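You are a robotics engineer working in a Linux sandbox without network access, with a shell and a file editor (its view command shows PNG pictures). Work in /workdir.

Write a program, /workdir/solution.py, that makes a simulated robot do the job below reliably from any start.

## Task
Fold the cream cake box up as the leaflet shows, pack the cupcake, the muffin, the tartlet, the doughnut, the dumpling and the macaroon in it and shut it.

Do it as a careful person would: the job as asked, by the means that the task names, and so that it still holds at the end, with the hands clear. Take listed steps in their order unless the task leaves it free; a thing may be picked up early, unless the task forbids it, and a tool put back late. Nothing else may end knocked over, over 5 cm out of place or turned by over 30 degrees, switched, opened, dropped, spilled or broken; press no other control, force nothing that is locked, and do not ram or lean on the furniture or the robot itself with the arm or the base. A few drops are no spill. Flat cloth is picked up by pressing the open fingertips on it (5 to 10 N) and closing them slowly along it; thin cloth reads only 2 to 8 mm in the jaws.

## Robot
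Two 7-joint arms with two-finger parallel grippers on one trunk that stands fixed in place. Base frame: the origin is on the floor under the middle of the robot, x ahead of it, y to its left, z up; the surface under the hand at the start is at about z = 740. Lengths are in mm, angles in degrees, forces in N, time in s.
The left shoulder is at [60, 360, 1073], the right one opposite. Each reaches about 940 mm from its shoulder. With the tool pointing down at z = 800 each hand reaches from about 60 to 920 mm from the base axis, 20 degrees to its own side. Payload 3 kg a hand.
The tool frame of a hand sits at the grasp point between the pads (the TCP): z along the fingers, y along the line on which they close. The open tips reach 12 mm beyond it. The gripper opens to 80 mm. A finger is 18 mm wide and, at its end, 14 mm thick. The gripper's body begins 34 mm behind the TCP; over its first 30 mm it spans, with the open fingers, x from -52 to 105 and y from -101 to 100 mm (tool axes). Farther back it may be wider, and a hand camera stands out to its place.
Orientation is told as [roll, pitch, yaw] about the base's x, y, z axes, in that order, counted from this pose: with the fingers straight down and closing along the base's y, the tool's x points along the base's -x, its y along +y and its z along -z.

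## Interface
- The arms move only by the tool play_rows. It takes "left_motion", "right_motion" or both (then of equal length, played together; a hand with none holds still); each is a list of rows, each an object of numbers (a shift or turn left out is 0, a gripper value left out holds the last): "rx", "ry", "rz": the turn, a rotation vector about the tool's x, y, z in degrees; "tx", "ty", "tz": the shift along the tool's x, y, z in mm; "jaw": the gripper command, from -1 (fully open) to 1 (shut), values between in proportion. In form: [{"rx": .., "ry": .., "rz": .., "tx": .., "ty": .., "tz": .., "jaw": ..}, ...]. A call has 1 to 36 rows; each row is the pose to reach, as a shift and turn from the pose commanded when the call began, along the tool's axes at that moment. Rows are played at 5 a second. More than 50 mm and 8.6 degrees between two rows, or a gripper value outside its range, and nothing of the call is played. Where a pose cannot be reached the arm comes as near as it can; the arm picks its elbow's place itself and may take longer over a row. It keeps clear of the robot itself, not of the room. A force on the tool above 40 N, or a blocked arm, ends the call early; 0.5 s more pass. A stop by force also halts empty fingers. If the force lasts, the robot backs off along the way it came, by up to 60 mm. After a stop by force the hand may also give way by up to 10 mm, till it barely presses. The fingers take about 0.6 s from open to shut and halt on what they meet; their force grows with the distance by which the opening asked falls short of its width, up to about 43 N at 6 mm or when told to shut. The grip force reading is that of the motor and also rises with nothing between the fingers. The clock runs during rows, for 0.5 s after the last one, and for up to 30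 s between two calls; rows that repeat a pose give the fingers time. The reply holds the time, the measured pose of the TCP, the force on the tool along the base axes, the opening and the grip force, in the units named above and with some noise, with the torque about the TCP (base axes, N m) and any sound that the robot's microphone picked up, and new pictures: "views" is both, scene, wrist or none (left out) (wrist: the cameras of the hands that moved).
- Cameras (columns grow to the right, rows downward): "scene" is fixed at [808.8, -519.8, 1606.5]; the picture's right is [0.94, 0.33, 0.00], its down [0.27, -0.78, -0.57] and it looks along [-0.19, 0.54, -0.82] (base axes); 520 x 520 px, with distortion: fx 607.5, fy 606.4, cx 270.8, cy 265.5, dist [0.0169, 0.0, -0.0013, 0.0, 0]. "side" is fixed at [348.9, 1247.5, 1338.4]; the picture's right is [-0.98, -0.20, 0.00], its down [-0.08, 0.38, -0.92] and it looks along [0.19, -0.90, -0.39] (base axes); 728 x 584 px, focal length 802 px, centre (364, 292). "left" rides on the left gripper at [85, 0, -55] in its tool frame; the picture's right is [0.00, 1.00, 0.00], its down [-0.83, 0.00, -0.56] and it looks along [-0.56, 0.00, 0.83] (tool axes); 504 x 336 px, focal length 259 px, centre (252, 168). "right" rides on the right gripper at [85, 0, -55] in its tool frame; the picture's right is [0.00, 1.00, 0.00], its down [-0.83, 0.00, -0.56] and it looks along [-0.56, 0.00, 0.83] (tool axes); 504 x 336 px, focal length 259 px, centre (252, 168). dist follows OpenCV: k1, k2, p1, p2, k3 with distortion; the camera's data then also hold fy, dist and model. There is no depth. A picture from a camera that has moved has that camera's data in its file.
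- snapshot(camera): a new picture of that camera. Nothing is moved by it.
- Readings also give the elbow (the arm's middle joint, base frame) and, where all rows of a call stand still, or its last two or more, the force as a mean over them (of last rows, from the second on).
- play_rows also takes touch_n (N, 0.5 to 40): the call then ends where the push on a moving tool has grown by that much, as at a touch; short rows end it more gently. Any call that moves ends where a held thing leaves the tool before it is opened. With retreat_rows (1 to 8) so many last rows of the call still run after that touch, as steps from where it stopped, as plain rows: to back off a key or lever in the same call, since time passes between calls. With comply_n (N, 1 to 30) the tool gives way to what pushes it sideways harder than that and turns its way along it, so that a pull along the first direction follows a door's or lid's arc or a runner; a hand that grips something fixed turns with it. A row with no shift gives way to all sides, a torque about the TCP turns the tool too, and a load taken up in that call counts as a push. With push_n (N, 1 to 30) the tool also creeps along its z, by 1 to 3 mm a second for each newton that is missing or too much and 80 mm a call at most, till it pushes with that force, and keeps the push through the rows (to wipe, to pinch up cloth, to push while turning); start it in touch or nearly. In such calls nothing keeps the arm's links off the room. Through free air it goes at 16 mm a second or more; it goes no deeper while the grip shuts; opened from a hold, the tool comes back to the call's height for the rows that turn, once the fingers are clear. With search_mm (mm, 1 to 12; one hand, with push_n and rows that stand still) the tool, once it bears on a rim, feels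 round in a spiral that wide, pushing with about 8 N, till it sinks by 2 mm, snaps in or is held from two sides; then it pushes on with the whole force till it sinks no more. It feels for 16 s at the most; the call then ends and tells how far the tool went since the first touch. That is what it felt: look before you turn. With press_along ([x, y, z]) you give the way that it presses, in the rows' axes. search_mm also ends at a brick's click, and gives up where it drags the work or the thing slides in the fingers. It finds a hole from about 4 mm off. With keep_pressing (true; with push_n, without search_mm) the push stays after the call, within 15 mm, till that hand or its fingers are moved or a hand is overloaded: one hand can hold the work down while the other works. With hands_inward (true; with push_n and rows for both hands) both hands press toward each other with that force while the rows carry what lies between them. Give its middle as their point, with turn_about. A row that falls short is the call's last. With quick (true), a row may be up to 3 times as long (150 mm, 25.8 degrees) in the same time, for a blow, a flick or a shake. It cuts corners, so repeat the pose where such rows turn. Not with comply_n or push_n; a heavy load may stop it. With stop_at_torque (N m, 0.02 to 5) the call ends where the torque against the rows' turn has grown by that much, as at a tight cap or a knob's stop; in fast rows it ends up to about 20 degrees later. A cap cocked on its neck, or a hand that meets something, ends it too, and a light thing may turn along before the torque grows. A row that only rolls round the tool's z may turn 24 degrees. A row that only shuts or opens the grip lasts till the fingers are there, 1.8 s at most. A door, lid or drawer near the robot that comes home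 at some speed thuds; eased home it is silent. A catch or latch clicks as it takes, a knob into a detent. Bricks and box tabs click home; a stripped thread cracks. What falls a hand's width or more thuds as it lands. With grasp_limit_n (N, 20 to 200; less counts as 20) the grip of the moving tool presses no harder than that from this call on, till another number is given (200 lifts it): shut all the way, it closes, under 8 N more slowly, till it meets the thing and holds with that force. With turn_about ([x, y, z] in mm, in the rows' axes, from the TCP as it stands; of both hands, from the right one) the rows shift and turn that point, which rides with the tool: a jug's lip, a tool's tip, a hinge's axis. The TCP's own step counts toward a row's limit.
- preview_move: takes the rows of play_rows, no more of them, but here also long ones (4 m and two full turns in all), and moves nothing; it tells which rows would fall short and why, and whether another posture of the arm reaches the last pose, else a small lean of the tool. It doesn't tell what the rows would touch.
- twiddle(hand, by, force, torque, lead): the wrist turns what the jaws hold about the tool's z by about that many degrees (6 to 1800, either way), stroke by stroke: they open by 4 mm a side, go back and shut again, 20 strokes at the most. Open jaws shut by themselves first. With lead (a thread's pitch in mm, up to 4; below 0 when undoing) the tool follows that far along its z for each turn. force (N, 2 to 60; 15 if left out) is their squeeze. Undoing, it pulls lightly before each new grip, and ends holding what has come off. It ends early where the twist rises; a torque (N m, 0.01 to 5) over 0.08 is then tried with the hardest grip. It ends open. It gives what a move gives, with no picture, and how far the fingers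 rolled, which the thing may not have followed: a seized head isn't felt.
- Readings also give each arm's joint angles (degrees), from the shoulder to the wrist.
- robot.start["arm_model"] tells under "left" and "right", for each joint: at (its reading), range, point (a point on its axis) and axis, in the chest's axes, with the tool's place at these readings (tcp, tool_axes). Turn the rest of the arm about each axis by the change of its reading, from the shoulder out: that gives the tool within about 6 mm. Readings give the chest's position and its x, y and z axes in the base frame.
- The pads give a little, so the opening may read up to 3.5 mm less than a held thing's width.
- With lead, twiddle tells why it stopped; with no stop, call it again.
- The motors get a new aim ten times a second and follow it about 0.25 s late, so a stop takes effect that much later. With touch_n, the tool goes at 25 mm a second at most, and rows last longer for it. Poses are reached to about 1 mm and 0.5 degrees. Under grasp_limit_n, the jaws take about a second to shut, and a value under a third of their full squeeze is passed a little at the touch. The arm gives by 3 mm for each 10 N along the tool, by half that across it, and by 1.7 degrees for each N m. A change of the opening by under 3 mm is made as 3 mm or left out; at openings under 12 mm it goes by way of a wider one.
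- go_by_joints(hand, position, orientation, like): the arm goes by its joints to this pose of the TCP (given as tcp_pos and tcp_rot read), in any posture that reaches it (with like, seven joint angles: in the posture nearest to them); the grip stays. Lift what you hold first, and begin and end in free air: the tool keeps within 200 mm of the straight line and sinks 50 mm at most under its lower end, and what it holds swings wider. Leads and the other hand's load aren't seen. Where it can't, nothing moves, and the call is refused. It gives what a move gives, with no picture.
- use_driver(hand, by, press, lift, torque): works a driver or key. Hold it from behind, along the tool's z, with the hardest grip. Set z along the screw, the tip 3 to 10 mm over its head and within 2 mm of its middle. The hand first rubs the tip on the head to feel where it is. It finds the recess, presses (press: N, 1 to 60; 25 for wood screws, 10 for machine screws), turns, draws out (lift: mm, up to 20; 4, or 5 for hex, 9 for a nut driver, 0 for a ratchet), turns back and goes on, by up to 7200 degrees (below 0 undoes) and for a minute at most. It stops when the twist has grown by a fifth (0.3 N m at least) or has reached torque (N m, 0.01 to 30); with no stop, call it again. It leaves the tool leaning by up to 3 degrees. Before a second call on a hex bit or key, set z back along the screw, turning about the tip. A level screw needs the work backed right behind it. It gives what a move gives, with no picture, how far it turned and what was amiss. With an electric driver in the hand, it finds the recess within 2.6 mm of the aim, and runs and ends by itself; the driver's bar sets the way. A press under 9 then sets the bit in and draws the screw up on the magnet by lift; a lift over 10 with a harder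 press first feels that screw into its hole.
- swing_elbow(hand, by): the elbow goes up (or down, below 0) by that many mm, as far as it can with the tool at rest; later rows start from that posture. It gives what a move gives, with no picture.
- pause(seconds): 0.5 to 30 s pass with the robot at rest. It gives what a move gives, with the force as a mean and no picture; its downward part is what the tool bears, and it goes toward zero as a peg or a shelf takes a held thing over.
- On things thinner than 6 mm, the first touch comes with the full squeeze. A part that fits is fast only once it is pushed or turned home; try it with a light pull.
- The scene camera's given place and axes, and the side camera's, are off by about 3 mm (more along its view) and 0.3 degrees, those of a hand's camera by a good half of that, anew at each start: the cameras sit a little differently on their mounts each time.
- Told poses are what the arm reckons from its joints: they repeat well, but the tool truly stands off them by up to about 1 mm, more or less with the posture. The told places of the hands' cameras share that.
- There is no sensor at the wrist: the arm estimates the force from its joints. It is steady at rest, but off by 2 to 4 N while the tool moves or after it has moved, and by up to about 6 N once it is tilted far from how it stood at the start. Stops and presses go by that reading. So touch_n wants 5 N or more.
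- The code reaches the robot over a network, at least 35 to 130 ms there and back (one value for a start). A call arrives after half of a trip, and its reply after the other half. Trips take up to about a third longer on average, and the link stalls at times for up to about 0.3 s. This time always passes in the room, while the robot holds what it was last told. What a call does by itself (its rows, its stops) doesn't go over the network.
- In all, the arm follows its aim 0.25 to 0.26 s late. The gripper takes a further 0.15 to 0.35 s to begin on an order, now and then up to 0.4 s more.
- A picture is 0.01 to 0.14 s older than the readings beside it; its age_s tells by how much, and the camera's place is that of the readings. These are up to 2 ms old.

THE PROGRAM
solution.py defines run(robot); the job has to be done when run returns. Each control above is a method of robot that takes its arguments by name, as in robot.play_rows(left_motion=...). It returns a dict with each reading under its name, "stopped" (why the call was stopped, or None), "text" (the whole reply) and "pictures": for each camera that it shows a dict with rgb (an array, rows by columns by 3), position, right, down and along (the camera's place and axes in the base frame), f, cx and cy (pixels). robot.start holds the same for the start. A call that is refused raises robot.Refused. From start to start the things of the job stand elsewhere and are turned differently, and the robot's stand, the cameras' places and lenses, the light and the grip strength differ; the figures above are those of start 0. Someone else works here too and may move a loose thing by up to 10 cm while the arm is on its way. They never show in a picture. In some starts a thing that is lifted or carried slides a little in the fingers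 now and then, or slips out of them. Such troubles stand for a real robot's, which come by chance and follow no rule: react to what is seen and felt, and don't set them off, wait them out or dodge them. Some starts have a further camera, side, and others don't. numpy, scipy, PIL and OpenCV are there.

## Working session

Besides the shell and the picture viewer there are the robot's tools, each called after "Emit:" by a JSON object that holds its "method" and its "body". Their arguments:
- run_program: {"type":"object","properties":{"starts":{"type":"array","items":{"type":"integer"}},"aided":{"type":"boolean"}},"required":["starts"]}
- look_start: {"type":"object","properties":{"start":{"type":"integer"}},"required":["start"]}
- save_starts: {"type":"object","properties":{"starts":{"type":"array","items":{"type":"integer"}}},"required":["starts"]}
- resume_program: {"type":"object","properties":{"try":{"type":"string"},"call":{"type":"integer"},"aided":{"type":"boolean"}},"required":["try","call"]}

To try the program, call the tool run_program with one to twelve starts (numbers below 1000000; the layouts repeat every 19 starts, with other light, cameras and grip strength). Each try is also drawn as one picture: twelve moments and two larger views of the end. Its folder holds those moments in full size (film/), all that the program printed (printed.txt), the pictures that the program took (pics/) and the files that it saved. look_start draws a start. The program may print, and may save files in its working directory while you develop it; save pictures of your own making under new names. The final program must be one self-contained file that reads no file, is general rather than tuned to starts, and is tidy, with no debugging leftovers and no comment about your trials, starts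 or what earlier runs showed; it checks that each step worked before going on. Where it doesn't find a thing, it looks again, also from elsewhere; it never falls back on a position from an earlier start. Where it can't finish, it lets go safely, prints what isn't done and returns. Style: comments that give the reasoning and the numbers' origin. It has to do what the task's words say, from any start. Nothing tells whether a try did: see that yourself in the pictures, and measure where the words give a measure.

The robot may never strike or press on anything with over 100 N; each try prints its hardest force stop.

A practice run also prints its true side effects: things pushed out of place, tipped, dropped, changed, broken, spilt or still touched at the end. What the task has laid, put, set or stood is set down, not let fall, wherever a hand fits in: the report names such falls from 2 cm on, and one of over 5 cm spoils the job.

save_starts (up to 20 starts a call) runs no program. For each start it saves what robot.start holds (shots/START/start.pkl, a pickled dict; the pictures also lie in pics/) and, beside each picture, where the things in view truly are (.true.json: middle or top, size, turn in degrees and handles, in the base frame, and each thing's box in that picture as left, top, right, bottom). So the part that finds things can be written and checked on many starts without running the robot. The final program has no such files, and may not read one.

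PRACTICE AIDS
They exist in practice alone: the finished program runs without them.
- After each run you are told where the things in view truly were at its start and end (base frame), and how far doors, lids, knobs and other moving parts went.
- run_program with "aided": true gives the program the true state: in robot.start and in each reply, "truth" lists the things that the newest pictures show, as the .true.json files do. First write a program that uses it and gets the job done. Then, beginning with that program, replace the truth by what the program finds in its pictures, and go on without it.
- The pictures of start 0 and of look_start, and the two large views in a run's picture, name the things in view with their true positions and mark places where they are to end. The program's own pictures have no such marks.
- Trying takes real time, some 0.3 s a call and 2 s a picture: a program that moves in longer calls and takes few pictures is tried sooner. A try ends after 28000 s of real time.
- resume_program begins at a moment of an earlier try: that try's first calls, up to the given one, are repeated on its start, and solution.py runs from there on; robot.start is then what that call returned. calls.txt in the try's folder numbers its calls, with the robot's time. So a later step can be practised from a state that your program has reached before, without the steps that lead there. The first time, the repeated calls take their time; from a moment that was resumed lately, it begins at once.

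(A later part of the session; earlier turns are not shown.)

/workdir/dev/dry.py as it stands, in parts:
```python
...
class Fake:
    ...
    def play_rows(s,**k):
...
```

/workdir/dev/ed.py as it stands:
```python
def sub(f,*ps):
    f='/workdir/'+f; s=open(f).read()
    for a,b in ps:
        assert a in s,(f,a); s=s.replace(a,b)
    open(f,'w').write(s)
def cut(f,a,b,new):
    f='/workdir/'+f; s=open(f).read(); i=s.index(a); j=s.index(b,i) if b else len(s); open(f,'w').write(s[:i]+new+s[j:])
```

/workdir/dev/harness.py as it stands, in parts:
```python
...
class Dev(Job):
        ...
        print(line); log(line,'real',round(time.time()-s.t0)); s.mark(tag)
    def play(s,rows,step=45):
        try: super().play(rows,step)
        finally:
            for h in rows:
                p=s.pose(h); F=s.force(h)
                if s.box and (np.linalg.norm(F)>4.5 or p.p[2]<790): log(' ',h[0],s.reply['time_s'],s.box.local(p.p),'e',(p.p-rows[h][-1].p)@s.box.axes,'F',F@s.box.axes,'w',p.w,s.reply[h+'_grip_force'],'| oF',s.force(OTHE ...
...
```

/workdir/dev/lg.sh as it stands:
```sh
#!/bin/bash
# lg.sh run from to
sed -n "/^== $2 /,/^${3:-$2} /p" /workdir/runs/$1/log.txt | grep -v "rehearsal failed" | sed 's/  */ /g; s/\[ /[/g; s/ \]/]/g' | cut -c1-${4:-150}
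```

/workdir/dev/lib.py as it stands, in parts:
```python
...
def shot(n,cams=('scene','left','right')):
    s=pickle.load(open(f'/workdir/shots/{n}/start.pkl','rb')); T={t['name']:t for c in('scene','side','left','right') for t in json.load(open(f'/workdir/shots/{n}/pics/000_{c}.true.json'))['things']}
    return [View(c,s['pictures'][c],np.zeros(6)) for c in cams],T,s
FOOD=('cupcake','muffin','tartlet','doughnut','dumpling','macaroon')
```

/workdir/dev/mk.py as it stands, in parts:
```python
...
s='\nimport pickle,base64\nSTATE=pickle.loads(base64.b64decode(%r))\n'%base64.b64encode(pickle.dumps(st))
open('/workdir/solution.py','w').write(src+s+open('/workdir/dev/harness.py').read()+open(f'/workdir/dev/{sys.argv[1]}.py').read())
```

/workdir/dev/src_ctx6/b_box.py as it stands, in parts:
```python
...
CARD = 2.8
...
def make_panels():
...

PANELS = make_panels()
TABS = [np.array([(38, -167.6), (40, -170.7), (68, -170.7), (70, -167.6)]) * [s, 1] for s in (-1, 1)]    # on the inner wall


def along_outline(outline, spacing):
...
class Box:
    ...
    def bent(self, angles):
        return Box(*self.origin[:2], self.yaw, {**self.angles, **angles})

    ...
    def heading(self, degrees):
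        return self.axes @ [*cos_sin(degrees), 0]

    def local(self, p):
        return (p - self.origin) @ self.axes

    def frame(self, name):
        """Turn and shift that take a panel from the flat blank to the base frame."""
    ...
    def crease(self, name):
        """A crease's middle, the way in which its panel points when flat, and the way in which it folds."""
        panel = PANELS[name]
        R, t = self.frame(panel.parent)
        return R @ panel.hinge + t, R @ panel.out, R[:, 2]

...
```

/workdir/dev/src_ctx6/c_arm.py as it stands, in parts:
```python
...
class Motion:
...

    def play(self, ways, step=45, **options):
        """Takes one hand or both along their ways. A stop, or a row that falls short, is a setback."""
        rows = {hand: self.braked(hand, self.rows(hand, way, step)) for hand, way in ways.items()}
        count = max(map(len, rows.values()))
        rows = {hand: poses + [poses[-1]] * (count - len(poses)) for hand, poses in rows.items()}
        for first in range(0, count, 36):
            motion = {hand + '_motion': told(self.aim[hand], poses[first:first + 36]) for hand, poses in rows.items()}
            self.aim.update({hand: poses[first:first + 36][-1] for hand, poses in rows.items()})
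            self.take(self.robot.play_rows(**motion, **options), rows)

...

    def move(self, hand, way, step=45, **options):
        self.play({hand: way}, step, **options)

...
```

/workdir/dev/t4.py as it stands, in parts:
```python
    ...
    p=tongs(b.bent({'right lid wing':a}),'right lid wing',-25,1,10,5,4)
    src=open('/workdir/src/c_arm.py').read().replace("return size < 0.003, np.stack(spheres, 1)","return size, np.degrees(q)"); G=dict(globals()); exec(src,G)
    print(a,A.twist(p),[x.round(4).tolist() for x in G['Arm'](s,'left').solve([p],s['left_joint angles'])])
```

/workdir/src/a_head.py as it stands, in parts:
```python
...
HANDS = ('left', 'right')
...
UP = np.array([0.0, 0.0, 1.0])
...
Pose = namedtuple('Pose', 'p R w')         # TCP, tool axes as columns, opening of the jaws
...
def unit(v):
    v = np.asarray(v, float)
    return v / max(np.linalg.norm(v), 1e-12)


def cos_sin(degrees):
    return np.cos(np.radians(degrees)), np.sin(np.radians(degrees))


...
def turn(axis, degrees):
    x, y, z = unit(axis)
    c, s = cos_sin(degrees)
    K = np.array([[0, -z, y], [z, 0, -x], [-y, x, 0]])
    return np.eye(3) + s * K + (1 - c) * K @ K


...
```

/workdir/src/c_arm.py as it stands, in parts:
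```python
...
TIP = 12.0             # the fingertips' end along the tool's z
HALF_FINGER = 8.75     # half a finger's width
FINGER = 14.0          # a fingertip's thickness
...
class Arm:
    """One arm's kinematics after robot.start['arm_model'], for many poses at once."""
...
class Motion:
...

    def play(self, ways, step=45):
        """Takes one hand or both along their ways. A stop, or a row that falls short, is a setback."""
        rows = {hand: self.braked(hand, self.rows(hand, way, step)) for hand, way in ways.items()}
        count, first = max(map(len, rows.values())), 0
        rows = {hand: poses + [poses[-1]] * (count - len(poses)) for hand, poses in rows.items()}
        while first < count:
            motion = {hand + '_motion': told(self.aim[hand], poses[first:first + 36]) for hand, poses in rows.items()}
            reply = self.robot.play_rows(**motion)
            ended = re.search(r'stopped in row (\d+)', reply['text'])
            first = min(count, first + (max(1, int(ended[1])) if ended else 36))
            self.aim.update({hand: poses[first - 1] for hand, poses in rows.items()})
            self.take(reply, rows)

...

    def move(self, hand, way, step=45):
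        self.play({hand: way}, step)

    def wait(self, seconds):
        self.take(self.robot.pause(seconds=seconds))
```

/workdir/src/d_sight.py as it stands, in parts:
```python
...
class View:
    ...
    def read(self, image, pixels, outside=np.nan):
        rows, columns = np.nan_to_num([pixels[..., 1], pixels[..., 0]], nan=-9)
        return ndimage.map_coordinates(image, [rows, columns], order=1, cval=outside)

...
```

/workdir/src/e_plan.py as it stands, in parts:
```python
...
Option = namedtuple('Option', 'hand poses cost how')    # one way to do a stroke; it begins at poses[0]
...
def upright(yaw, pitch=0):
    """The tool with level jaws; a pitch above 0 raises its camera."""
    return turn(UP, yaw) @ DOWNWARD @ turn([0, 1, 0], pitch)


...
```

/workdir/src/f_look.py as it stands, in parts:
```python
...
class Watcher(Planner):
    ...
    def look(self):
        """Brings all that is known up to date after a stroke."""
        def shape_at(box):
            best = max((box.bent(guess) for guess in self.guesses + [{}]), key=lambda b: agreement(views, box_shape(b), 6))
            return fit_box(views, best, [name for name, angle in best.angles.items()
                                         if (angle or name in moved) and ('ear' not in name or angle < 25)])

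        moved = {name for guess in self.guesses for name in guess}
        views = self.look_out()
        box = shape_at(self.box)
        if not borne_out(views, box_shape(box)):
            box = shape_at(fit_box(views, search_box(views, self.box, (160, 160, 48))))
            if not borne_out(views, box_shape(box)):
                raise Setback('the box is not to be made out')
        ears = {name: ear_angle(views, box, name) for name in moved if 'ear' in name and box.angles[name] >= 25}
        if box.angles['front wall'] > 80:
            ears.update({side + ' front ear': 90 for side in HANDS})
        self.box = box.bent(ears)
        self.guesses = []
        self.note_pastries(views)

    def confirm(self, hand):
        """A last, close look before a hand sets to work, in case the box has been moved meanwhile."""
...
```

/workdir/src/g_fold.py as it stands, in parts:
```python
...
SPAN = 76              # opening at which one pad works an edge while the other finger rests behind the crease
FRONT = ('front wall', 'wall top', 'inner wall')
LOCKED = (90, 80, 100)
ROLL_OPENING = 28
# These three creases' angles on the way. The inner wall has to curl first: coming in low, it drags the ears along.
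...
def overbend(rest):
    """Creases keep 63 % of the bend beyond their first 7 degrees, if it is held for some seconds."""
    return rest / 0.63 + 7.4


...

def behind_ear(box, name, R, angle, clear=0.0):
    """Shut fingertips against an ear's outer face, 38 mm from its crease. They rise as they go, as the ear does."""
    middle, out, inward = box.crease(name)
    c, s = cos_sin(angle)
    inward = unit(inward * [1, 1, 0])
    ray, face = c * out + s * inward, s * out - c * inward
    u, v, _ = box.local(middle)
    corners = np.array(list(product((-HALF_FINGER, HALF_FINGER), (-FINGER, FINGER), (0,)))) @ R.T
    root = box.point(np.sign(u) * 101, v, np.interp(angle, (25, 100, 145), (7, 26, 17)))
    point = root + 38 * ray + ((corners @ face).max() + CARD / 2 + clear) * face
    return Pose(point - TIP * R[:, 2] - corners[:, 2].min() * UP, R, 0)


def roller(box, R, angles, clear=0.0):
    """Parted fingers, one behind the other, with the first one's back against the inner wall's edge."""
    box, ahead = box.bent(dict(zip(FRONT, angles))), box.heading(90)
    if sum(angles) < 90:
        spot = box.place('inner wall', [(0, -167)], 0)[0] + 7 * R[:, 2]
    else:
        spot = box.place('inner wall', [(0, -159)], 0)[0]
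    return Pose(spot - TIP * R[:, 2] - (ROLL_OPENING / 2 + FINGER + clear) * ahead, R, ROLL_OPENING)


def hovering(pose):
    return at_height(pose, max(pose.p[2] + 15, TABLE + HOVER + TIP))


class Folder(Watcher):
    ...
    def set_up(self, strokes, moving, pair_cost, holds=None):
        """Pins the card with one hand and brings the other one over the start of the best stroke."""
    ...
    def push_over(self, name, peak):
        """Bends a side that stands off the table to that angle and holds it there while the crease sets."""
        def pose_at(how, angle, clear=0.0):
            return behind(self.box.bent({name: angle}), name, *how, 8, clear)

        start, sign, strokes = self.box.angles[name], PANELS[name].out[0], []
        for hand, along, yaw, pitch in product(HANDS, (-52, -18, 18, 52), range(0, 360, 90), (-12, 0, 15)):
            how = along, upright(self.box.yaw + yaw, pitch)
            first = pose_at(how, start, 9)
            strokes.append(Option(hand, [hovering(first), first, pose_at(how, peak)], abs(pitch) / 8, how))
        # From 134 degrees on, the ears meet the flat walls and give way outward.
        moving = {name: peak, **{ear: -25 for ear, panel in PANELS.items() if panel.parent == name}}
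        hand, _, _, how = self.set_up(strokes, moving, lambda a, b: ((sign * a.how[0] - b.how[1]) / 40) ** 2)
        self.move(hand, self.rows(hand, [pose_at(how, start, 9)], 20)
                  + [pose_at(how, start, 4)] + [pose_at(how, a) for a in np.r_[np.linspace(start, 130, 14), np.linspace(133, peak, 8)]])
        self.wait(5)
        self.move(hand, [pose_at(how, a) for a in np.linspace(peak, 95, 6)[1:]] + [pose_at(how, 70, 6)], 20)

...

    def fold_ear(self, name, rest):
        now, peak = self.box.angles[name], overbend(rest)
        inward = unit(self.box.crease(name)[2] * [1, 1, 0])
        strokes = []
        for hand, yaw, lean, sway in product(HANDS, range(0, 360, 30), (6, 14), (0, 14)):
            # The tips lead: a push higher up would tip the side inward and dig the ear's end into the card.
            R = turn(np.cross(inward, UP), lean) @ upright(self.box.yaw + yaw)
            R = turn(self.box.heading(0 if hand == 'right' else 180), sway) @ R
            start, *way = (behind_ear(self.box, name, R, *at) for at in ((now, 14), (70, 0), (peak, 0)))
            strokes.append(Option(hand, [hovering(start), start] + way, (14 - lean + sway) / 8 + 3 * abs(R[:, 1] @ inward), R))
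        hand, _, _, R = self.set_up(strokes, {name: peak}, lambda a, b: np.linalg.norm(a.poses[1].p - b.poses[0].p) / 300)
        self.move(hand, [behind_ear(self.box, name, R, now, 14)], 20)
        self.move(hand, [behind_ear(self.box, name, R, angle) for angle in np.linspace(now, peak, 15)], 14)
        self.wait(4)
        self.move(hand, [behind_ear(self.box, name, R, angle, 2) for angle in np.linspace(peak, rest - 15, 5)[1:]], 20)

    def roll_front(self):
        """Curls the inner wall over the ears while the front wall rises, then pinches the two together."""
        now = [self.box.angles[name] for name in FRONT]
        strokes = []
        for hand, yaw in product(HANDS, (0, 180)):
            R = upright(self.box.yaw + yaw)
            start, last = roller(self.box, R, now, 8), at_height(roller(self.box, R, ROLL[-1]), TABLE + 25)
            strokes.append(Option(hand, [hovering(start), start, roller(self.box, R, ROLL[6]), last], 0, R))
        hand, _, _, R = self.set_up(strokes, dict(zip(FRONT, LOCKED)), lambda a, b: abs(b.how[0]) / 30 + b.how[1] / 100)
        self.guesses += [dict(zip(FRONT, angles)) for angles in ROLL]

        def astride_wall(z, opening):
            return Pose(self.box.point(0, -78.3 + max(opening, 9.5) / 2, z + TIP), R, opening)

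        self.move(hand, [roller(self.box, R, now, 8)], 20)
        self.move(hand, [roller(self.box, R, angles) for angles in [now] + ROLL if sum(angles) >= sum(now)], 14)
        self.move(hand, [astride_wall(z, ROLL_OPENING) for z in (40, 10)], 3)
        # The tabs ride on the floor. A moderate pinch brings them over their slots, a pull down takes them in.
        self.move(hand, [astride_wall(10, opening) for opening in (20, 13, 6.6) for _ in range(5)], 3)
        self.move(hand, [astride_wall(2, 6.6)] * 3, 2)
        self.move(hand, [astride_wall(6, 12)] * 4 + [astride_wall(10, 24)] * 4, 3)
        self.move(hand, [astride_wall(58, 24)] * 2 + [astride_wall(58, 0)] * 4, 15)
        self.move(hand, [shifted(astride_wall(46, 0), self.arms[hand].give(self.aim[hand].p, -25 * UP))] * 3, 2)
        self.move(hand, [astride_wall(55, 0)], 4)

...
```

```bash
cd /workdir
dev/lg.sh 090_start15 6 8 120; dev/lg.sh 090_start4 5 5 120;  dev/lg.sh 090_start0 7 7 120; dev/lg.sh 090_start0 15 16 120
```

```text
== 6 fold_side RS
 l 258.4 [-75.6 -61.9 29.3] e [0.2 0.5 0.5] F [0.1 -1.7 -2.] w 0.0 32.5 | oF [-0.5 -2. 0.9]
 l 265.4 [-75.9 -62. 17.] e [3.6 -1.3 12.2] F [8.4 -4.9 30.6] w 0.0 31.9 | oF [-0.6 -1.8 1.5]
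 confirm v13 [-0.3 0.1] -0.0 
 PAIR ('right', 180, 0) [152. -52. 74.] hold ('left', -30, -17) (-80, -60) 4.1 s cpu
 r 272.0 [81.1 -52.6 36.9] e [3.9 -0.6 6.4] F [6.6 -2.5 11.2] w 0.0 21.2 | oF [6. -2.6 31.5]
 r 279.7 [129.5 -52.7 46.] e [-0.3 -0.7 0.7] F [-1.8 -0.7 1.] w 0.0 20.7 | oF [6.1 -2.6 31.6]
 l 281.5 [-75.8 -61.2 24.5] e [0.6 0.9 -0.4] F [-0.9 -1.6 -2.3] w 0.0 32.1 | oF [-0.9 -0.9 0.5]
6 fold_side RS t292 v14: RS=83 RFE=-7 RBE=-8 real 344
== 7 fold_side LS
 r 306.4 [74.6 -59.9 28.7] e [-0.5 0.1 -0.1] F [-0.3 -1.9 1.6] w 0.0 31.8 | oF [0.6 -0.2 -0.7]
 r 313.7 [75. -60.3 17.] e [2.6 2.7 12.2] F [-2.1 0.6 22.8] w 0.0 32.7 | oF [0.9 -0.1 -0.7]
 confirm v15 [1.3 1.2] 0.2 
 PAIR ('left', 0, 0) [-154. -19. 74.] hold ('right', 180, -17) (80, -60) 5.0 s cpu
 TXT ['stopped in row 18 (right hand): the force on the tool passed its limit at 40 N (the readings are from after the s
 l 318.2 [-108.1 -17.6 46.7] e [-30.9 0.4 16.2] F [0. -1. -1.2] w 0.0 32.1 | oF [-0.7 0.3 2.6]
 r 319.4 [73.4 -61.6 24.3] e [-0.6 -0.4 -1.1] F [0.4 -1.9 1.4] w 0.0 0.0 | oF [-0.3 -0.7 -1.2]
7 fold_side LS t330 v16: LS=44 moved [31. 5. 4.] real 387
== 8 fold_side LS
 r 342.3 [75.1 -59.8 28.] e [-0.1 0.2 -0.8] F [-0.2 -2.4 1.6] w 0.0 32.3 | oF [0.9 -0.1 -1.3]
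 r 349.8 [75.7 -60. 17.3] e [3.6 2.8 12.5] F [-1.8 -2.8 23.1] w 0.0 32.4 | oF [1.2 0.7 -1.4]
 confirm v17 [0.5 1.2] -0.0 
 PAIR ('left', 0, -12) [-147. -53. 74.] hold ('right', 180, -17) (80, -60) 5.1 s cpu
 l 356.0 [-82.2 -52. 33.2] e [-2.7 0. 4.7] F [-8. 2.4 11.3] w 0.0 32.6 | oF [-0.6 -1.8 22.3]
 l 363.7 [-131. -51.1 47.6] e [-0.6 0.9 0.7] F [0.8 0.3 -0.7] w 0.0 32.6 | oF [-1. -2.5 22.8]
 r 365.6 [75.4 -60.9 24.1] e [-0.1 0.2 -1.2] F [0.4 0.1 1.8] w 0.0 32.3 | oF [0.7 0.1 -0.7]
8 fold_side LS t376 v18: LS=86 LFE=-12 LBE=-12 real 440
== 5 fold_side LS
 r 217.5 [75.6 -60.6 29.1] e [0.5 -0.6 0.3] F [1. -2.5 2.6] w 0.0 20.8 | oF [-1.5 -0. -0.4]
 r 225.1 [75.4 -60.1 17.] e [3.5 2.4 12.2] F [-4.8 -1. 20.4] w 0.0 20.9 | oF [-1.5 0.3 -1.3]
 confirm v11 [0.7 -0.2] 0.1 
 PAIR ('left', 0, -12) [-156. -52. 74.] hold ('right', 180, -17) (80, -60) 5.0 s cpu
 l 232.2 [-82.8 -52.5 32.9] e [-3.3 -0.5 4.4] F [-11.3 1.1 10.7] w 0.0 23.3 | oF [-0.3 0.8 18.8]
 l 239.7 [-131.3 -51.5 47.1] e [-0.8 0.5 0.2] F [-1.2 -0.3 -0.5] w 0.0 22.8 | oF [-0.8 0.3 19.4]
 r 241.5 [75.4 -60.4 24.9] e [0.3 -0.2 -0.1] F [-2. -1.2 -2.5] w 0.0 20.9 | oF [-1.3 -0.4 -0.6]
5 fold_side LS t252 v12: LS=86 LFE=-12 LBE=-12 real 307
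== 7 fold_side LS
 r 292.5 [75.1 -60.5 28.2] e [-0.1 -0.5 -0.6] F [-0.2 -0.8 1.7] w 0.0 31.6 | oF [0.2 0.4 0.5]
 r 299.8 [74.9 -60.3 16.1] e [2.9 2.3 11.3] F [0.1 -0.5 21.5] w 0.0 31.6 | oF [0.8 0.3 -0.9]
 confirm v15 [0. 1.] 0.0 
 PAIR ('left', 0, 0) [-152. -19. 74.] hold ('right', 180, -17) (80, -60) 5.5 s cpu
 l 306.3 [-80.9 -18.4 34.1] e [-3.7 -0.4 3.6] F [-10.4 5.4 12.2] w 0.0 33.0 | oF [1.4 0.2 20.6]
 l 313.8 [-131.2 -18.2 44.4] e [-1.4 -0.2 -0.9] F [-0. 0.3 0.7] w 0.0 33.2 | oF [1.4 -0.1 20.5]
 r 315.4 [74.5 -61.3 23.3] e [-0.6 -0. -0.8] F [1. -0.2 -0.6] w 0.0 31.8 | oF [0.4 0.3 -0.1]
7 fold_side LS t325 v16: LS=85 LFE=-12 LBE=-12 real 394
== 15 fold_on_lid LLW
 r 587.6 [-1.4 0.4 26.3] e [-1.4 0.4 -0.5] F [0.6 0.6 3.3] w 0.0 32.3 | oF [0.5 0.9 1.5]
 r 594.3 [-1.5 0.4 13.9] e [1.5 3.2 11.1] F [-1.1 0. 22.3] w 0.0 33.3 | oF [-0.3 0.8 0.6]
 confirm v31 [-0. -0.5] -0.2 ANG ERR {'IW': (-2, 97.8), 'WT': (59, 81.1)}
 PAIR ('left', -180, 0) [-1. 267. 74.] hold ('right', 90, 0) (0, 0) 1.6 s cpu
 l 597.6 [-0.3 266.9 14.6] e [-0.3 0.2 1.6] F [-1.3 -0.1 7.6] w 75.8 0.1 | oF [-0.7 0.3 22.]
 l 599.2 [0.2 260.9 14.5] e [0.2 2.2 0.7] F [-2.9 6.5 7.5] w 76.5 3.0 | oF [-0.9 0. 22.1]
 l 600.7 [-0.3 258.1 47.5] e [-0.3 2.1 -1.5] F [-1.2 7.1 0.3] w 76.5 2.8 | oF [-1.3 -0.4 22.2]
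 l 602.0 [-0.2 251.9 75.3] e [-0.2 2.2 -1.3] F [-0.3 4.8 1.5] w 76.2 2.6 | oF [-1. -0.1 21.9]
 TXT ['stopped in row 8 (right hand): the force on the tool passed its limit at 40 N (the readings are from after the st
 r 605.2 [-1.2 1.1 21.9] e [0.4 0.5 -0.3] F [0.3 0.3 0.] w 0.0 0.0 | oF [-0.9 -0.9 1.]
15 fold_on_lid LLW t614 v32: ANG ERR {'WT': (60, 81.1), 'IW': (-3, 97.8)} real 731
== 16 fold_on_lid LLW
 r 619.7 [0.3 0.8 26.2] e [0.3 0.8 -0.6] F [-0.8 -0.6 2.] w 0.0 34.0 | oF [0.1 1.5 1.6]
 r 626.4 [0.3 0.3 14.] e [3.3 3.1 11.2] F [-0.3 1. 19.1] w 0.0 33.1 | oF [-0.6 1.2 1.2]
 confirm v33 [-0.4 -0.2] -0.2 ANG ERR {'IW': (-3, 97.8), 'WT': (60, 81.1)}
 PAIR ('left', -180, 0) [-0. 267. 74.] hold ('right', 90, 0) (0, 0) 1.5 s cpu
 l 629.7 [0.5 267.8 14.7] e [0.5 1.1 0.7] F [1.2 1.6 1.2] w 75.8 0.1 | oF [-0.5 0.8 19.2]
 l 631.2 [0.1 260.9 14.6] e [0.1 2.2 0.7] F [-0. 2.9 1.7] w 76.2 1.8 | oF [-0.4 0.6 19.]
 l 632.2 [0.1 260.4 14.4] e [0. 3.7 0.6] F [-0.9 7. 3.] w 76.5 3.6 | oF [-0.2 -2.1 24.]
 r 632.2 [0.8 0.5 14.] e [4.4 2.2 14.4] F [-0.2 -2.1 24.] w 0.0 33.7 | oF [-0.9 7. 3.]
 l 633.7 [0.2 257.4 50.1] e [0.1 3.5 1.2] F [-0.8 7.1 1.1] w 76.5 3.0 | oF [-0.1 -2.1 24.4]
 l 635.1 [0.7 251.1 76.8] e [0.6 3.6 0.6] F [-0.5 7.4 0.] w 76.5 2.8 | oF [-0.3 -2.1 24.]
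 r 643.7 [0.8 0.4 14.] e [3.3 3. 11.2] F [-0.2 0.7 19.2] w 0.0 32.7 | oF [-0.3 -0.7 1.3]
 r 647.0 [1.5 0.5 21.5] e [0.7 0.1 -0.5] F [0.8 0.4 -0.4] w 0.0 33.4 | oF [-1.7 1.1 0.3]
16 fold_on_lid LLW t656 v34: lid=4 ANG ERR {'WT': (60, 81.1), 'IW': (-3, 97.8)} real 778
```

```bash
cd /workdir && cat > dev/e.py <<'EOF'
exec(open('/workdir/dev/ed.py').read())
cut('src/g_fold.py','def behind_ear(','def roller(','''def behind_ear(box, name, R, lean, angle, clear=0.0):
    """Shut fingertips against an ear's outer face, 38 mm from its crease.

    A push higher up would tip the side inward and dig the ear's end into the card. So the tool leans
    till the tips lead the fingers' wider roots, and they rise as they go, which keeps that end up.
    """
    middle, out, inward = box.crease(name)
    c, s = cos_sin(angle)
    inward = unit(inward * [1, 1, 0])
    ray, face = c * out + s * inward, s * out - c * inward
    R = turn(np.cross(UP, face), lean) @ R
    u, v, _ = box.local(middle)
    corners = np.array(list(product((-HALF_FINGER, HALF_FINGER), (-FINGER, FINGER), (0,)))) @ R.T
    root = box.point(np.sign(u) * 101, v, np.interp(angle, (15, 90, 145), (7, 20, 15)))
    point = root + 38 * ray + ((corners @ face).max() + CARD / 2 + clear) * face
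    return Pose(point - TIP * R[:, 2] - corners[:, 2].min() * UP, R, 0)


''')
cut('src/g_fold.py','    def fold_ear(','    def roll_front(','''    def fold_ear(self, name, rest):
        now, peak = self.box.angles[name], overbend(rest)
        # The danger is greatest half way, so that is where the fingers' flat face should meet the ear.
        ahead = self.box.bent({name: 55}).frame(name)[0][:, 2]
        strokes = []
        for hand, yaw, lean, sway in product(HANDS, range(0, 360, 30), (8, 15), (0, 12)):
            R = turn(self.box.heading(0 if hand == 'right' else 180), sway) @ upright(self.box.yaw + yaw)
            start, *way = (behind_ear(self.box, name, R, lean, *at) for at in ((now, 14), (55, 0), (peak, 0)))
            # 33 mm up, at the ear's top, each finger stands out 9 mm more than at its tip.
            _, across, down = unit(ahead * [1, 1, 0]) @ way[0].R
            lead = 33 * down - 9 * abs(across)
            if lead > 0:
                strokes.append(Option(hand, [hovering(start), start] + way, max(0, 6 - lead) / 2 + sway / 12, (R, lean)))
        hand, _, _, how = self.set_up(strokes, {name: peak}, lambda a, b: np.linalg.norm(a.poses[1].p - b.poses[0].p) / 300)
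        self.move(hand, [behind_ear(self.box, name, *how, now, 14)], 20)
        self.move(hand, [behind_ear(self.box, name, *how, angle) for angle in np.linspace(now, peak, 15)], touch_n=20)
        self.wait(4)
        self.move(hand, [behind_ear(self.box, name, *how, angle, 2) for angle in np.linspace(peak, rest - 15, 5)[1:]], 20)

''')
sub('src/c_arm.py',("def play(self, ways, step=45):","def play(self, ways, step=45, **options):"),("play_rows(**motion)","play_rows(**motion, **options)"),
("""    def move(self, hand, way, step=45):
        self.play({hand: way}, step)""","""    def move(self, hand, way, step=45, **options):
        self.play({hand: way}, step, **options)"""))
sub('dev/harness.py',("def play(s,rows,step=45):","def play(s,rows,step=45,**k):"),("super().play(rows,step)","super().play(rows,step,**k)"))
sub('src/g_fold.py',("np.linspace(start, 130, 14)","np.linspace(start, 130, 22)"))
sub('src/f_look.py',("""        if box.angles['front wall'] > 80:
            ears.update({side + ' front ear': 90 for side in HANDS})
        self.box = box.bent(ears)
""","""        self.box = box.bent(ears)
        if box.angles['front wall'] > 80:
            # The wall would spring back to less if its tabs weren't in their slots.
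            self.box = self.box.bent({**dict(zip(FRONT, LOCKED)), 'left front ear': 90, 'right front ear': 90})
"""),
("if (angle or name in moved) and ('ear' not in name or angle < 25)])","if (angle or name in moved) and ('ear' not in name or angle < 25)\n                                         and (name not in FRONT[1:] or best.angles['front wall'] < 89)])"))
sub('src/g_fold.py',("FRONT = ('front wall', 'wall top', 'inner wall')\nLOCKED = (90, 80, 100)\n",""))
sub('src/b_box.py',("PANELS = make_panels()\n","PANELS = make_panels()\nFRONT = ('front wall', 'wall top', 'inner wall')\nLOCKED = (90, 80, 100)                     # these creases' angles with the tabs in their slots\n"))
EOF
python3 dev/e.py; python3 dev/mk.py y1; timeout 550 python3 dev/dry.py 4 15 2>&1 | cut -c1-150 | tail -50
```

```text
===== 4 -> [544. 170.  -0.]Setback: the hands found no room at the front wall
 t 570.9 cpu 43
===== 15 -> [518. 172.  -4.] t 582.1 cpu 37
```

```bash
cd /workdir; sed -n '/^def scoop/,/^def [a-r]/p' dev/src_ctx6/f_fold.py; cat dev/x16.py dev/x20.py; cat runs/078_start*/printed.txt | cut -c1-170
```

```text
def scoop(box, name, along, pitch, bite):
    """Shut fingers, leaning back by `pitch`, that reach `bite` mm past the edge of the lid on its outer side."""
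    panel = PANELS[name]
    R, ray = upright(box.yaw + 90, pitch), box.frame(name)[0] @ panel.out
    edge = box.place(name, [(along, panel.hinge[1] + panel.length)], 0)[0]
    inward = box.frame(name)[0][:, 2]
    lip = edge + bite * (R[:, 2] if R[:, 2] @ inward < 0 else -ray)
    return Pose(lip - R @ [np.copysign(HALF_FINGER, R[:, 0] @ inward), 0, TIP], R, 0)


class Folder(Planner):
    def __init__(self, robot):
        super().__init__(robot)
        self.holder = None

    def holds(self, moving):
        """Ways to pin the card with both fingertips on panels that lie flat and stay so."""
        box, rows = self.box, [-52, -18, 18, 52]
        if 'back wall' not in moving and abs(box.angles['back wall']) < 10:
            rows += [100, 138, 172, 205, 240]
        options = []
        for hand, u, v, yaw, pitch in product(HANDS, (-70, -50, 0, 50, 70), rows, range(0, 360, 30), (-17, 0, 20, 35)):
            pose = tip_at(box.point(u, v, CARD), upright(box.yaw + yaw, pitch), 0)
            options.append(Option(hand, [pose], 1 + abs(pitch) / 40, (u, v)))
        if self.holder:
            options.append(self.holder._replace(cost=0))
        return options

    def let_go(self):
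        if self.holder:
            hand, self.holder = self.holder.hand, None
            here = self.pose(hand)._replace(w=self.aim[hand].w)
            self.move(hand, [here, shifted(here, 8 * UP)], 4)

    def press(self, hold):
        hand, pose = hold.hand, hold.poses[0]
        sink = self.arms[hand].give(pose.p, -PRESS * UP)
        self.move(hand, [shifted(pose, UP * z) for z in (6, 3)] + [shifted(pose, sink * k) for k in np.linspace(0, 1, 7)])
        self.holder = hold
        if self.force(hand)[2] < PRESS / 2:
            raise Setback('the card is not pinned')

    def set_up(self, strokes, moving, pair_cost, holds=None):
        """Pins the card with one hand and brings the other one to the start of the best stroke."""
        boxes = [self.box.bent({name: self.box.angles[name] + k * (angle - self.box.angles[name])
                                for name, angle in moving.items()}) for k in (0, 0.5, 0.75, 1)]
        for stroke, hold in islice(self.pairs(strokes, holds or self.holds(moving), pair_cost, boxes), 12):
            stays = self.holder is not None and hold.poses is self.holder.poses
            if stays:
                legs = self.legs({stroke.hand: stroke.poses[0]}, keep=[hold.hand])
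            else:
                self.let_go()
                legs = self.legs({hold.hand: shifted(hold.poses[0], UP * 12), stroke.hand: stroke.poses[0]})
            # The arms lean toward each other as they work, and the card may shift.
            nearer = 25 * unit(hold.poses[0].p - stroke.poses[-1].p)
            work = [(hold.hand, hold.poses), (stroke.hand, [shifted(pose, nearer) for pose in stroke.poses + stroke.poses[:1]])]
            if legs and self.rehearse(legs + work):
                self.follow(legs)
                if not stays:
                    self.press(hold)
                return stroke
        raise Setback('the hands find no room at the ' + next(iter(moving)))

    def lean_in(self, hand, out, wanted):
        """Both arms are springy, so they lean toward each other until the force is there."""
        for _ in range(3):
            missing = wanted - self.force(hand) @ out
            if missing < 1.5:
                break
            pushes = {hand: -missing * out, OTHER[hand]: missing * out}
            self.play({h: [shifted(self.aim[h], self.arms[h].give(self.aim[h].p, f) + 0.1 * f)]
                       for h, f in pushes.items()}, 2.5)

    def lift_edge(self, hand, first, stages, out, force, grounded):
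        """Presses a pad against an edge and takes it up by friction, for as long as the edge stays on."""
        holder, pinned = OTHER[hand], self.aim[OTHER[hand]]
        beside = shifted(first, 5 * out)
        self.move(hand, [shifted(beside, z * UP) for z in (30, 12, 5, 3, 1.5, 0) + (-1,) * grounded])
        # Where the table has stopped the hand, that height is the true one.
        level = UP * (self.pose(hand).p[2] - beside.p[2] - 0.5) * grounded
        bias = self.force(hand) @ out
        self.move(hand, [shifted(first, level - 2.5 * out)], 2)
        for way in stages:
            self.lean_in(hand, out, force + bias)
            offset = self.aim[hand].p - first.p
            self.move(hand, [shifted(pose, offset) for pose in way[:7]])
            self.debug(hand)
            if way[7:]: self.move(hand, [shifted(pose, offset) for pose in way[7:]]); self.debug(hand)
            first = way[-1]
            if self.force(hand) @ out - bias < force / 3 - 1:
                break
        self.wait(2)
        self.play({holder: [pinned], hand: [shifted(first, 12 * out)]}, 4)

    def pry(self, name, spots, moving, force):
        """Gets the edge of a panel up, which bends the creases in `moving` to those angles."""
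        def pose_at(how, k, bite):
            box = self.box.bent({n: np.interp(k, (0, 1 if angle else 0.4), (self.box.angles[n], angle))
                                 for n, angle in moving.items()})
            return fork(box, name, *how, bite, min(10 * k, 2.5) if name == next(iter(moving)) else None)

        def bite_at(spot):
            height = self.box.place(name, [spot], 0)[0, 2] - TABLE
            return min(height - 1, 12) if height > 3 else 0

        strokes = []
        for hand, (spot, heading), flip in product(HANDS, spots, (1, -1)):
            how = spot, heading, flip
            start = shifted(pose_at(how, 0, bite_at(spot)), 5 * self.box.heading(heading))
            strokes.append(Option(hand, [shifted(start, HOVER * UP), start, pose_at(how, 1, bite_at(spot))], 0, how))

        def pair_cost(stroke, hold):
            # The push has to aim at the holding hand, or the card swivels.
            return (np.cross(self.box.heading(stroke.how[1]), hold.poses[0].p - stroke.poses[1].p)[2] / 20) ** 2

        hand, poses, _, how = self.set_up(strokes, moving, pair_cost)
        self.see(hand)
        bite = bite_at(how[0])
        stages = [[pose_at(how, k, bite) for k in stage]
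                  for stage in (np.linspace(0.04, 0.2, 5), np.linspace(0.25, 0.4, 4), np.linspace(0.44, 1, 14))]
        self.lift_edge(hand, pose_at(how, 0, bite), stages, self.box.heading(how[1]), force, bite == 0)
        self.move(hand, [at_height(poses[0], max(poses[0].p[2], self.aim[hand].p[2]))])
        self.debug(hand)

    def ear_pose(self, name, R, angle, clear=0.0):
        """Shut fingertips low against an ear's outer face, 38 mm from its crease."""
        middle, out, inward = self.box.crease(name)
        c, s = cos_sin(angle)
        inward = unit(inward * [1, 1, 0])
        ray, face = c * out + s * inward, s * out - c * inward
        u, v, _ = self.box.local(middle)
        corners = np.array(list(product((-HALF_FINGER, HALF_FINGER), (-FINGER, FINGER), (0,)))) @ R.T
        point = self.box.point(np.sign(u) * 101, v, np.interp(angle, (25, 100, 145), (7, 26, 17))) + 38 * ray + ((corners @ face).max() + CARD / 2 + clear) * face
        return Pose(point - TIP * R[:, 2] - corners[:, 2].min() * UP, R, 0)

    def fold_ear(self, name):
        peak = overbend(86)
        inward = unit(self.box.crease(name)[2] * [1, 1, 0])
        strokes = []
        for hand, yaw, lean in product(HANDS, range(0, 360, 30), (6, 12, 18)):
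            # The tips lead: a push higher up would tip the side inward and dig the ear's end into the card.
            R = turn(np.cross(inward, UP), lean) @ upright(self.box.yaw + yaw)
            start = self.ear_pose(name, R, 0, 14)
            poses = [at_height(start, TABLE + HOVER + TIP), start, self.ear_pose(name, R, 70), self.ear_pose(name, R, peak)]
            strokes.append(Option(hand, poses, abs(lean - 14) / 8 + 3 * abs(R[:, 1] @ inward), R))
        stroke = self.set_up(strokes, {name: peak}, lambda a, b: np.linalg.norm(a.poses[1].p - b.poses[0].p) / 300)
        hand, R = stroke.hand, stroke.how
        self.see(hand)
        self.move(hand, [self.ear_pose(name, R, 0, 14)], 20)
        self.move(hand, [self.ear_pose(name, R, a) for a in np.linspace(0, 75, 7)], 14)
        self.see(hand)
        self.move(hand, [self.ear_pose(name, R, a) for a in np.linspace(85, 105, 3)], 14)
        self.see(hand)
        self.move(hand, [self.ear_pose(name, R, a) for a in np.linspace(115, peak, 3)], 14)
        back = self.ear_pose(name, R, 70, 4)
        way = [self.ear_pose(name, R, 105), back, at_height(back, TABLE + HOVER + TIP)]
        self.see(hand)
        self.wait(4)
        self.move(hand, way, 20)
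        self.see(hand)
def run(robot):
    d=Dev(robot); d.cams=('side',); d.see('right'); d.quiet=True
    S=lambda b,l,bite,along=0: scoop(d.box.bent({'back wall':b,'lid':l}),'lid',along,45,bite)
    ev=d.box.axes[:,1]; print(S(3,3,5).R.T@d.box.axes)
    first=shifted(S(3,3,4),12*ev)
    strokes=[Option('left',[shifted(first,UP*70),first,S(45,12,15),S(88,35,20)],0,(0,))]
    holds=[Option('right',[tip_at(d.box.point(u,-74,46),upright(d.box.yaw+90,p),0)],0,(u,-73)) for u in(-20,-40) for p in(-40,)]
    h,_,_,how=d.set_up(strokes,{'back wall':88,'lid':35},lambda a,b:0,holds)
    d.debug(h); d.box=d.box.bent({'back wall':3})
    d.move(h,[first],20); d.move(h,[S(3,3,4)],3); d.debug(h)
    for G in(((5,5,5),(8,7,6),(12,10,8)),((18,13,11),(26,14,14),(35,14,17)),((45,12,20),(60,12,20)),((75,12,20),(88,14,20)),((90,25,20),(90,38,20)),((90,48,20),(90,58,20)),((90,63,20),)):
        d.move(h,[S(*x) for x in G],15); d.debug(h,G[-1]); print('    oF',d.force('right')@d.box.axes)
    d.mark('upright')
    d.let_go(); d.move('right',[shifted(d.aim['right'],-50*ev+UP*10)],20); d.debug('right')
    b0=d.box
    for l in (70,76,82,88,93):
        d.move(h,[S(90,l,20)],5); d.see('right'); d.debug(h,l)
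        assert np.linalg.norm(d.box.origin[:2]-[576,122])<20
        if l==70: d.mark('ajar')
    d.wait(5); d.move(h,[shifted(d.aim[h],UP*80)],8); d.see('right'); d.debug(h)
def astride(box,flip):
    slope=180-box.angles['back wall']-box.angles['lid']; roll=min(36,slope+14)
    c,s=cos_sin(roll); ev=box.heading(90)
    across,down=s*UP-c*ev,-s*ev-c*UP
    R=np.column_stack([np.cross(flip*across,down),flip*across,down])
    spot=box.place('lid',[(0,119.7+62)],-FINGER/2*abs(cos_sin(slope-roll)[1]))[0]
    return Pose(spot-TIP*down-(32+FINGER/2)*across,R,64)
def run(robot):
    d=Dev(robot); d.cams=('side',); d.see('right'); d.quiet=True; ev=d.box.heading(90)
    S=lambda b,l,bite,along=0: scoop(d.box.bent({'back wall':b,'lid':l}),'lid',along,45,bite)
    d.move('left',[S(85,35,20),S(70,30,20),S(50,25,20),S(40,20,20)],30); d.debug('left'); d.box=d.box.bent({'back wall':52})
    Q=lambda b,l,flip: astride(d.box.bent({'back wall':b,'lid':l}),flip)
    strokes=[Option('left',[shifted(Q(52,26,f),70*ev),Q(70,40,f),Q(90,74,f)],0,(f,)) for f in(1,-1)]
    h,poses,_,(f,)=d.set_up(strokes,{'back wall':88,'lid':25},lambda a,b:0,[d.holder])
    R=upright(d.box.yaw+90,-40); stop=Pose(d.box.point(0,-79,39)-R@[-HALF_FINGER,0,TIP],R,70)
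    d.let_go(); d.move('right',[shifted(stop,-20*ev+25*UP),shifted(stop,-12*ev),shifted(stop,-12*ev),stop],10)
    d.move(h,[shifted(Q(52,26,f),45*ev),Q(65,35,f),Q(80,40,f),Q(90,42,f),Q(90,50,f),Q(90,57,f)],12); d.debug('right'); d.mark('half')
    d.move('right',[shifted(d.aim['right'],-40*ev)],20); d.debug('right')
    assert d.box.origin[1]>110
    b0=d.box
    d.move(h,[Q(90,l,f) for l in(66,70,75)],6); d.debug('right'); d.mark('ajar')
    R=upright(d.box.yaw+90,-10)
    horn=lambda v: Pose(d.box.point(0,v,50)-R@[-HALF_FINGER,0,TIP],R,0)
    d.move('right',[horn(-110)],20); d.move('right',[horn(-80)],4); d.debug('right'); d.move('right',[horn(-66)],3); d.debug('right')
    def gap():
        a,b=d.pose('left'),d.pose('right')
        return ((a.p+a.R@[0,-f*a.w/2,TIP])-(b.p+b.R@[-HALF_FINGER,0,TIP]))@ev
    for _ in range(3):
        g=gap(); print('gap',g,d.force('left')@d.box.axes)
        if g<144.5: break
        d.move('right',[shifted(d.aim['right'],(g-143.3)*ev)],3); d.debug('right')
    d.box=b0; W=[Q(90,l,f) for l in(80,85,88,93,95)]
    for w in W[:3]: d.move(h,[w],3); d.debug('right'); print(d.force('left')@d.box.axes)
    d.move('right',[shifted(d.aim['right'],-60*ev)._replace(R=upright(d.box.yaw+90,-25))],15); d.debug('right'); d.mark('tucked')
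    d.move(h,W[3:],2); d.debug('right'); print(d.force('left')@d.box.axes); d.wait(5)
    d.move(h,[shifted(d.aim[h],UP*60+20*ev)],5); d.debug('right'); d.mark('shut')
    for _ in range(3): d.wait(15); d.debug('right')
   SEE right {} [[577.0, 121.0, 747.0], 0.0, 4] 10
 [None, 18.7, 44.9, 88.3, 93.3] F [0.8 0.9 2.8] w 0.0 29.8 box [577. 121.] 0.0
  PAIR ('left', 0, 0) [-1] hold ('right', 90, -40) (-20, -73) 0.1 s
 [90.6, 55.1, 44.9, None, None] F [-1.2 -3.   2.7] w 69.8 0.0 box [578. 119.] 0.0
# half 631.6 real 28
 [90.6, 54.4, 44.9, None, None] F [0.3 0.5 0.2] w 69.8 0.1 box [577. 118.] 0.0
 [90.6, 72.8, 44.9, None, 93.3] F [0.  0.3 0.3] w 69.8 0.1 box [578. 114.] 0.0
# ajar 634.1 real 34
 [89.4, 71.3, 62.1, None, 93.3] F [-0.6 -7.   0.4] w 0.0 33.0 box [578. 113.] 0.0
 [90.0, 67.7, 86.5, None, 93.3] F [ 1.1 -8.1 -3. ] w 0.0 33.3 box [578. 113.] 0.0
gap 153.6562002512925 [-3.7  7.1 13.6]
 [90.6, 67.8, 107.5, None, 93.3] F [-1.5 -7.   1.2] w 0.0 33.4 box [578. 114.] 0.0
gap 142.45579543762375 [-2.9  6.4 11.7]
 [89.7, 75.9, 111.9, None, 93.3] F [-0.4 -6.4  1.2] w 0.0 32.8 box [578. 114.] 0.0
[-1.4  2.8  8.5]
 [89.1, 79.3, 109.8, None, None] F [-1.1 -8.9  1. ] w 0.0 33.1 box [578. 115.] 0.0
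[-4.6  7.7 13.7]
 [88.8, 80.9, 108.9, None, 93.3] F [ -1.1 -10.5   1.5] w 0.0 33.1 box [578. 115.] 0.0
[-4.6  8.8 18.6]
 [88.6, 88.5, 90.6, None, 93.3] F [0.3 1.5 0.5] w 0.0 33.3 box [578. 113.] 0.0
# tucked 645.4 real 57
 [89.0, 93.7, 86.3, None, None] F [0.5 1.7 0.7] w 0.0 33.1 box [578. 113.] 0.0
[-0.8  1.3  7.1]
 [88.6, 94.1, 85.8, None, None] F [0.4 1.2 0.7] w 0.0 32.9 box [578. 113.] 0.0
# shut 655.3 real 71
 [88.6, 94.1, 85.8, None, None] F [0.4 1.2 0.8] w 0.0 33.4 box [578. 113.] 0.0
 [88.6, 94.1, 85.8, None, None] F [0.4 1.2 0.7] w 0.0 32.8 box [578. 113.] 0.0
 [88.6, 94.1, 85.8, None, None] F [0.4 1.2 0.8] w 0.0 33.8 box [578. 113.] 0.0
```

```bash
cd /workdir && cat dev/x21.py; for r in 079 080 081; do cat runs/${r}_start*/printed.txt | cut -c1-210 | head -30; done; cat > dev/t.py <<'EOF'
exec(open('/workdir/dev/lib.py').read())
for n in range(19):
    V,T,s=shot(n); A={h:Arm(s,h) for h in HANDS}
    print(n,sorted(round(min(np.linalg.norm((np.array(T[f]['centre'])-A[h].shoulder)[:2]) for h in ['right'])) for f in FOOD if f in T),end=' | ')
print({f:T[f].get('size') for f in FOOD})
EOF
python3 dev/t.py
```

```text
def run(robot):
    d=Dev(robot); d.see(); d.quiet=True; h='right'
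    def mv(*a):
        s=''
        try: d.move(*a)
        except Setback as e: s='!'
        return f"{d.pose(h).w}/{d.reply[h+'_grip_force']}{s}"
    for (name,c),W in zip(list(d.food.items()),((39,),(39,),(36,),(36,),(43,39.5,36),(43,39.5,36,32.5))):
        R=upright(-45); P=lambda z,w: Pose(np.array([c[0],c[1],TABLE+z+TIP]),R,w)
        mv(h,[P(60,60)]*3)
        mv(h,[P(9,54)]*3,15); log=[]
        for w in W:
            log+=[mv(h,[P(9,w)]),mv(h,[P(9,w)]*5),'|']
        log+=[mv(h,[P(22,w)]*3,5)]; d.wait(3); L=truth_list(robot.snapshot(camera=h))
        print(name,W,*log,(d.pose(h).w,d.reply[h+'_grip_force']),c[2],[(t['centre'][2],t['size']) for t in L if t['name']==name])
        mv(h,[P(9,w)]*2,5); mv(h,[P(9,58)]*4); mv(h,[P(60,58)],25); d.see(h)
   SEE scene {} [[572.0, 117.0, 741.0], 1.0, 0] 10
cupcake 45 (45.1, 0.0) (45.1, 0.0) [590.0, -228.0, 754.0] [([590.0, -228.0, 754.0], 0)] [ 0.4  0.3 -1.8]
muffin 44 (44.2, 0.1) (44.2, 0.6) [720.0, -254.0, 755.0] [([719.0, -254.0, 766.0], 0)] [ 0.2  1.  -3.5]
  TXT ['stopped in row 3 (right hand): the held thing left the tool; the commanded pose is now the measured one']
Traceback (most recent call last):
  File "solution.py", line 801, in run
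    d.move(h,[P(10,w)]*5); a=(d.pose(h).w,d.reply[h+'_grip_force'])
    ~~~~~~^^^^^^^^^^^^^^^
  File "solution.py", line 365, in move
    self.play({hand: way}, step, **options)
    ~~~~~~~~~^^^^^^^^^^^^^^^^^^^^^^^^^^^^^^
  File "solution.py", line 771, in play
    try: super().play(rows,step,**k)
         ~~~~~~~~~~~~^^^^^^^^^^^^^^^
  File "solution.py", line 342, in play
    self.take(self.robot.play_rows(**motion, **options), rows)
    ~~~~~~~~~^^^^^^^^^^^^^^^^^^^^^^^^^^^^^^^^^^^^^^^^^^^^^^^^^
  File "solution.py", line 362, in take
    raise Setback(trouble)
<run_path>.Setback: stopped in row 3 (right hand): the held thing left the tool; the commanded pose is now the measured one
   SEE scene {} [[572.0, 117.0, 741.0], 1.0, 0] 10
  TXT ['stopped in row 5 (right hand): the held thing left the tool; the commanded pose is now the measured one']
cupcake 42 (45.1, 0.1) (41.3, 1.2) (41.3, 1.6) [590.0, -228.0, 754.0] [([590.0, -228.0, 768.0], 0)] [ 0.3  0.9 -2.1]
  TXT ['stopped in row 2 (right hand): the held thing left the tool; the commanded pose is now the measured one']
muffin 40 (44.5, 0.0) (38.1, 3.3) (39.7, 0.6) [720.0, -254.0, 755.0] [([720.0, -254.0, 755.0], 0)] [ 0.3 -0.9 -1.7]
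  TXT ['stopped in row 5 (right hand): the held thing left the tool; the commanded pose is now the measured one']
tartlet 42 (45.1, 0.1) (41.3, 1.5) (41.3, 1.0) [611.0, -96.0, 752.0] [([611.0, -96.0, 764.0], 0)] [-0.2 -0.8 -3.2]
  TXT ['stopped in row 5 (right hand): the held thing left the tool; the commanded pose is now the measured one']
doughnut 41 (44.2, 0.1) (40.3, 1.1) (40.3, 1.3) [448.0, -168.0, 754.0] [([449.0, -168.0, 767.0], 0)] [-1.2  1.8 -2.9]
  TXT ['stopped in row 2 (right hand): the held thing left the tool; the commanded pose is now the measured one']
dumpling 42 (45.4, 0.2) (41.0, 2.5) (41.0, 2.1) [528.0, -154.0, 755.0] [([528.0, -153.0, 768.0], 0)] [-0.6 -0.1 -4. ]
macaroon 43 (45.8, 0.1) (43.5, 2.8) (43.5, 2.7) [733.0, -76.0, 755.0] [([733.0, -75.0, 768.0], 0)] [ 0.  -0.4 -2.4]
   SEE scene {} [[572.0, 117.0, 741.0], 1.0, 0] 10
cupcake (39,) 33.3/16.7! 39.4/0.7 | 39.4/1.4 (39.4, 1.1) 754.0 [(767.0, [46.0, 46.0, 29.0])]
muffin (39,) 32.3/12.9! 39.0/0.0 | 39.0/0.0 (39.4, 0.1) 755.0 [(755.0, [46.0, 46.0, 30.0])]
tartlet (36,) 36.2/6.6 29.4/13.5! | 36.2/0.8 (36.2, 0.5) 752.0 [(752.0, [46.0, 46.0, 24.0])]
doughnut (36,) 36.8/3.2 36.8/3.6 | 36.8/3.7 (36.8, 3.3) 754.0 [(767.0, [46.0, 46.0, 29.0])]
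dumpling (43, 39.5, 36) 42.9/1.1 42.9/0.7! | 33.0/14.1! 39.4/1.4 | 29.8/16.3! 36.5/1.2 | 36.5/1.2 (36.5, 1.6) 755.0 [(768.0, [46.0, 46.0, 31.0])]
macaroon (43, 39.5, 36, 32.5) 42.9/4.8! 42.9/4.6 | 41.0/14.4 41.0/14.1 | 38.4/18.4 38.4/18.4 | 35.2/18.5 35.2/19.1 | 35.2/19.1 (35.2, 19.1) 755.0 [(768.0, [46.0, 46.0, 31.0])]
0 [433, 511, 546, 611, 668, 730] | 1 [325, 395, 475, 507, 570, 633] | 2 [408, 446, 557, 618, 736, 787] | 3 [524, 539, 628, 639, 749, 755] | 4 [443, 471, 537, 576, 578, 650] | 5 [401, 406, 465, 580, 599, 624] | 6 [463, 511, 520, 627, 641, 733] | 7 [529, 538, 549, 608, 663, 693] | 8 [454, 491, 547, 557, 642, 670] | 9 [504, 574, 575, 629, 673, 696] | 10 [420, 480, 499, 559, 666, 776] | 11 [643, 650, 685, 754, 765, 767] | 12 [364, 490, 518, 592, 695, 700] | 13 [537, 586, 657, 670, 727, 817] | 14 [438, 442, 513, 544, 589, 710] | 15 [396, 410, 411, 493, 539, 658] | 16 [481, 499, 521, 529, 584, 628] | 17 [431, 517, 550, 559, 653, 719] | 18 [409, 477, 509, 594, 595, 686] | {'cupcake': [46.0, 46.0, 29.0], 'muffin': [46.0, 46.0, 30.0], 'tartlet': [46.0, 46.0, 24.0], 'doughnut': [46.0, 46.0, 29.0], 'dumpling': [46.0, 46.0, 31.0], 'macaroon': [46.0, 46.0, 31.0]}
```

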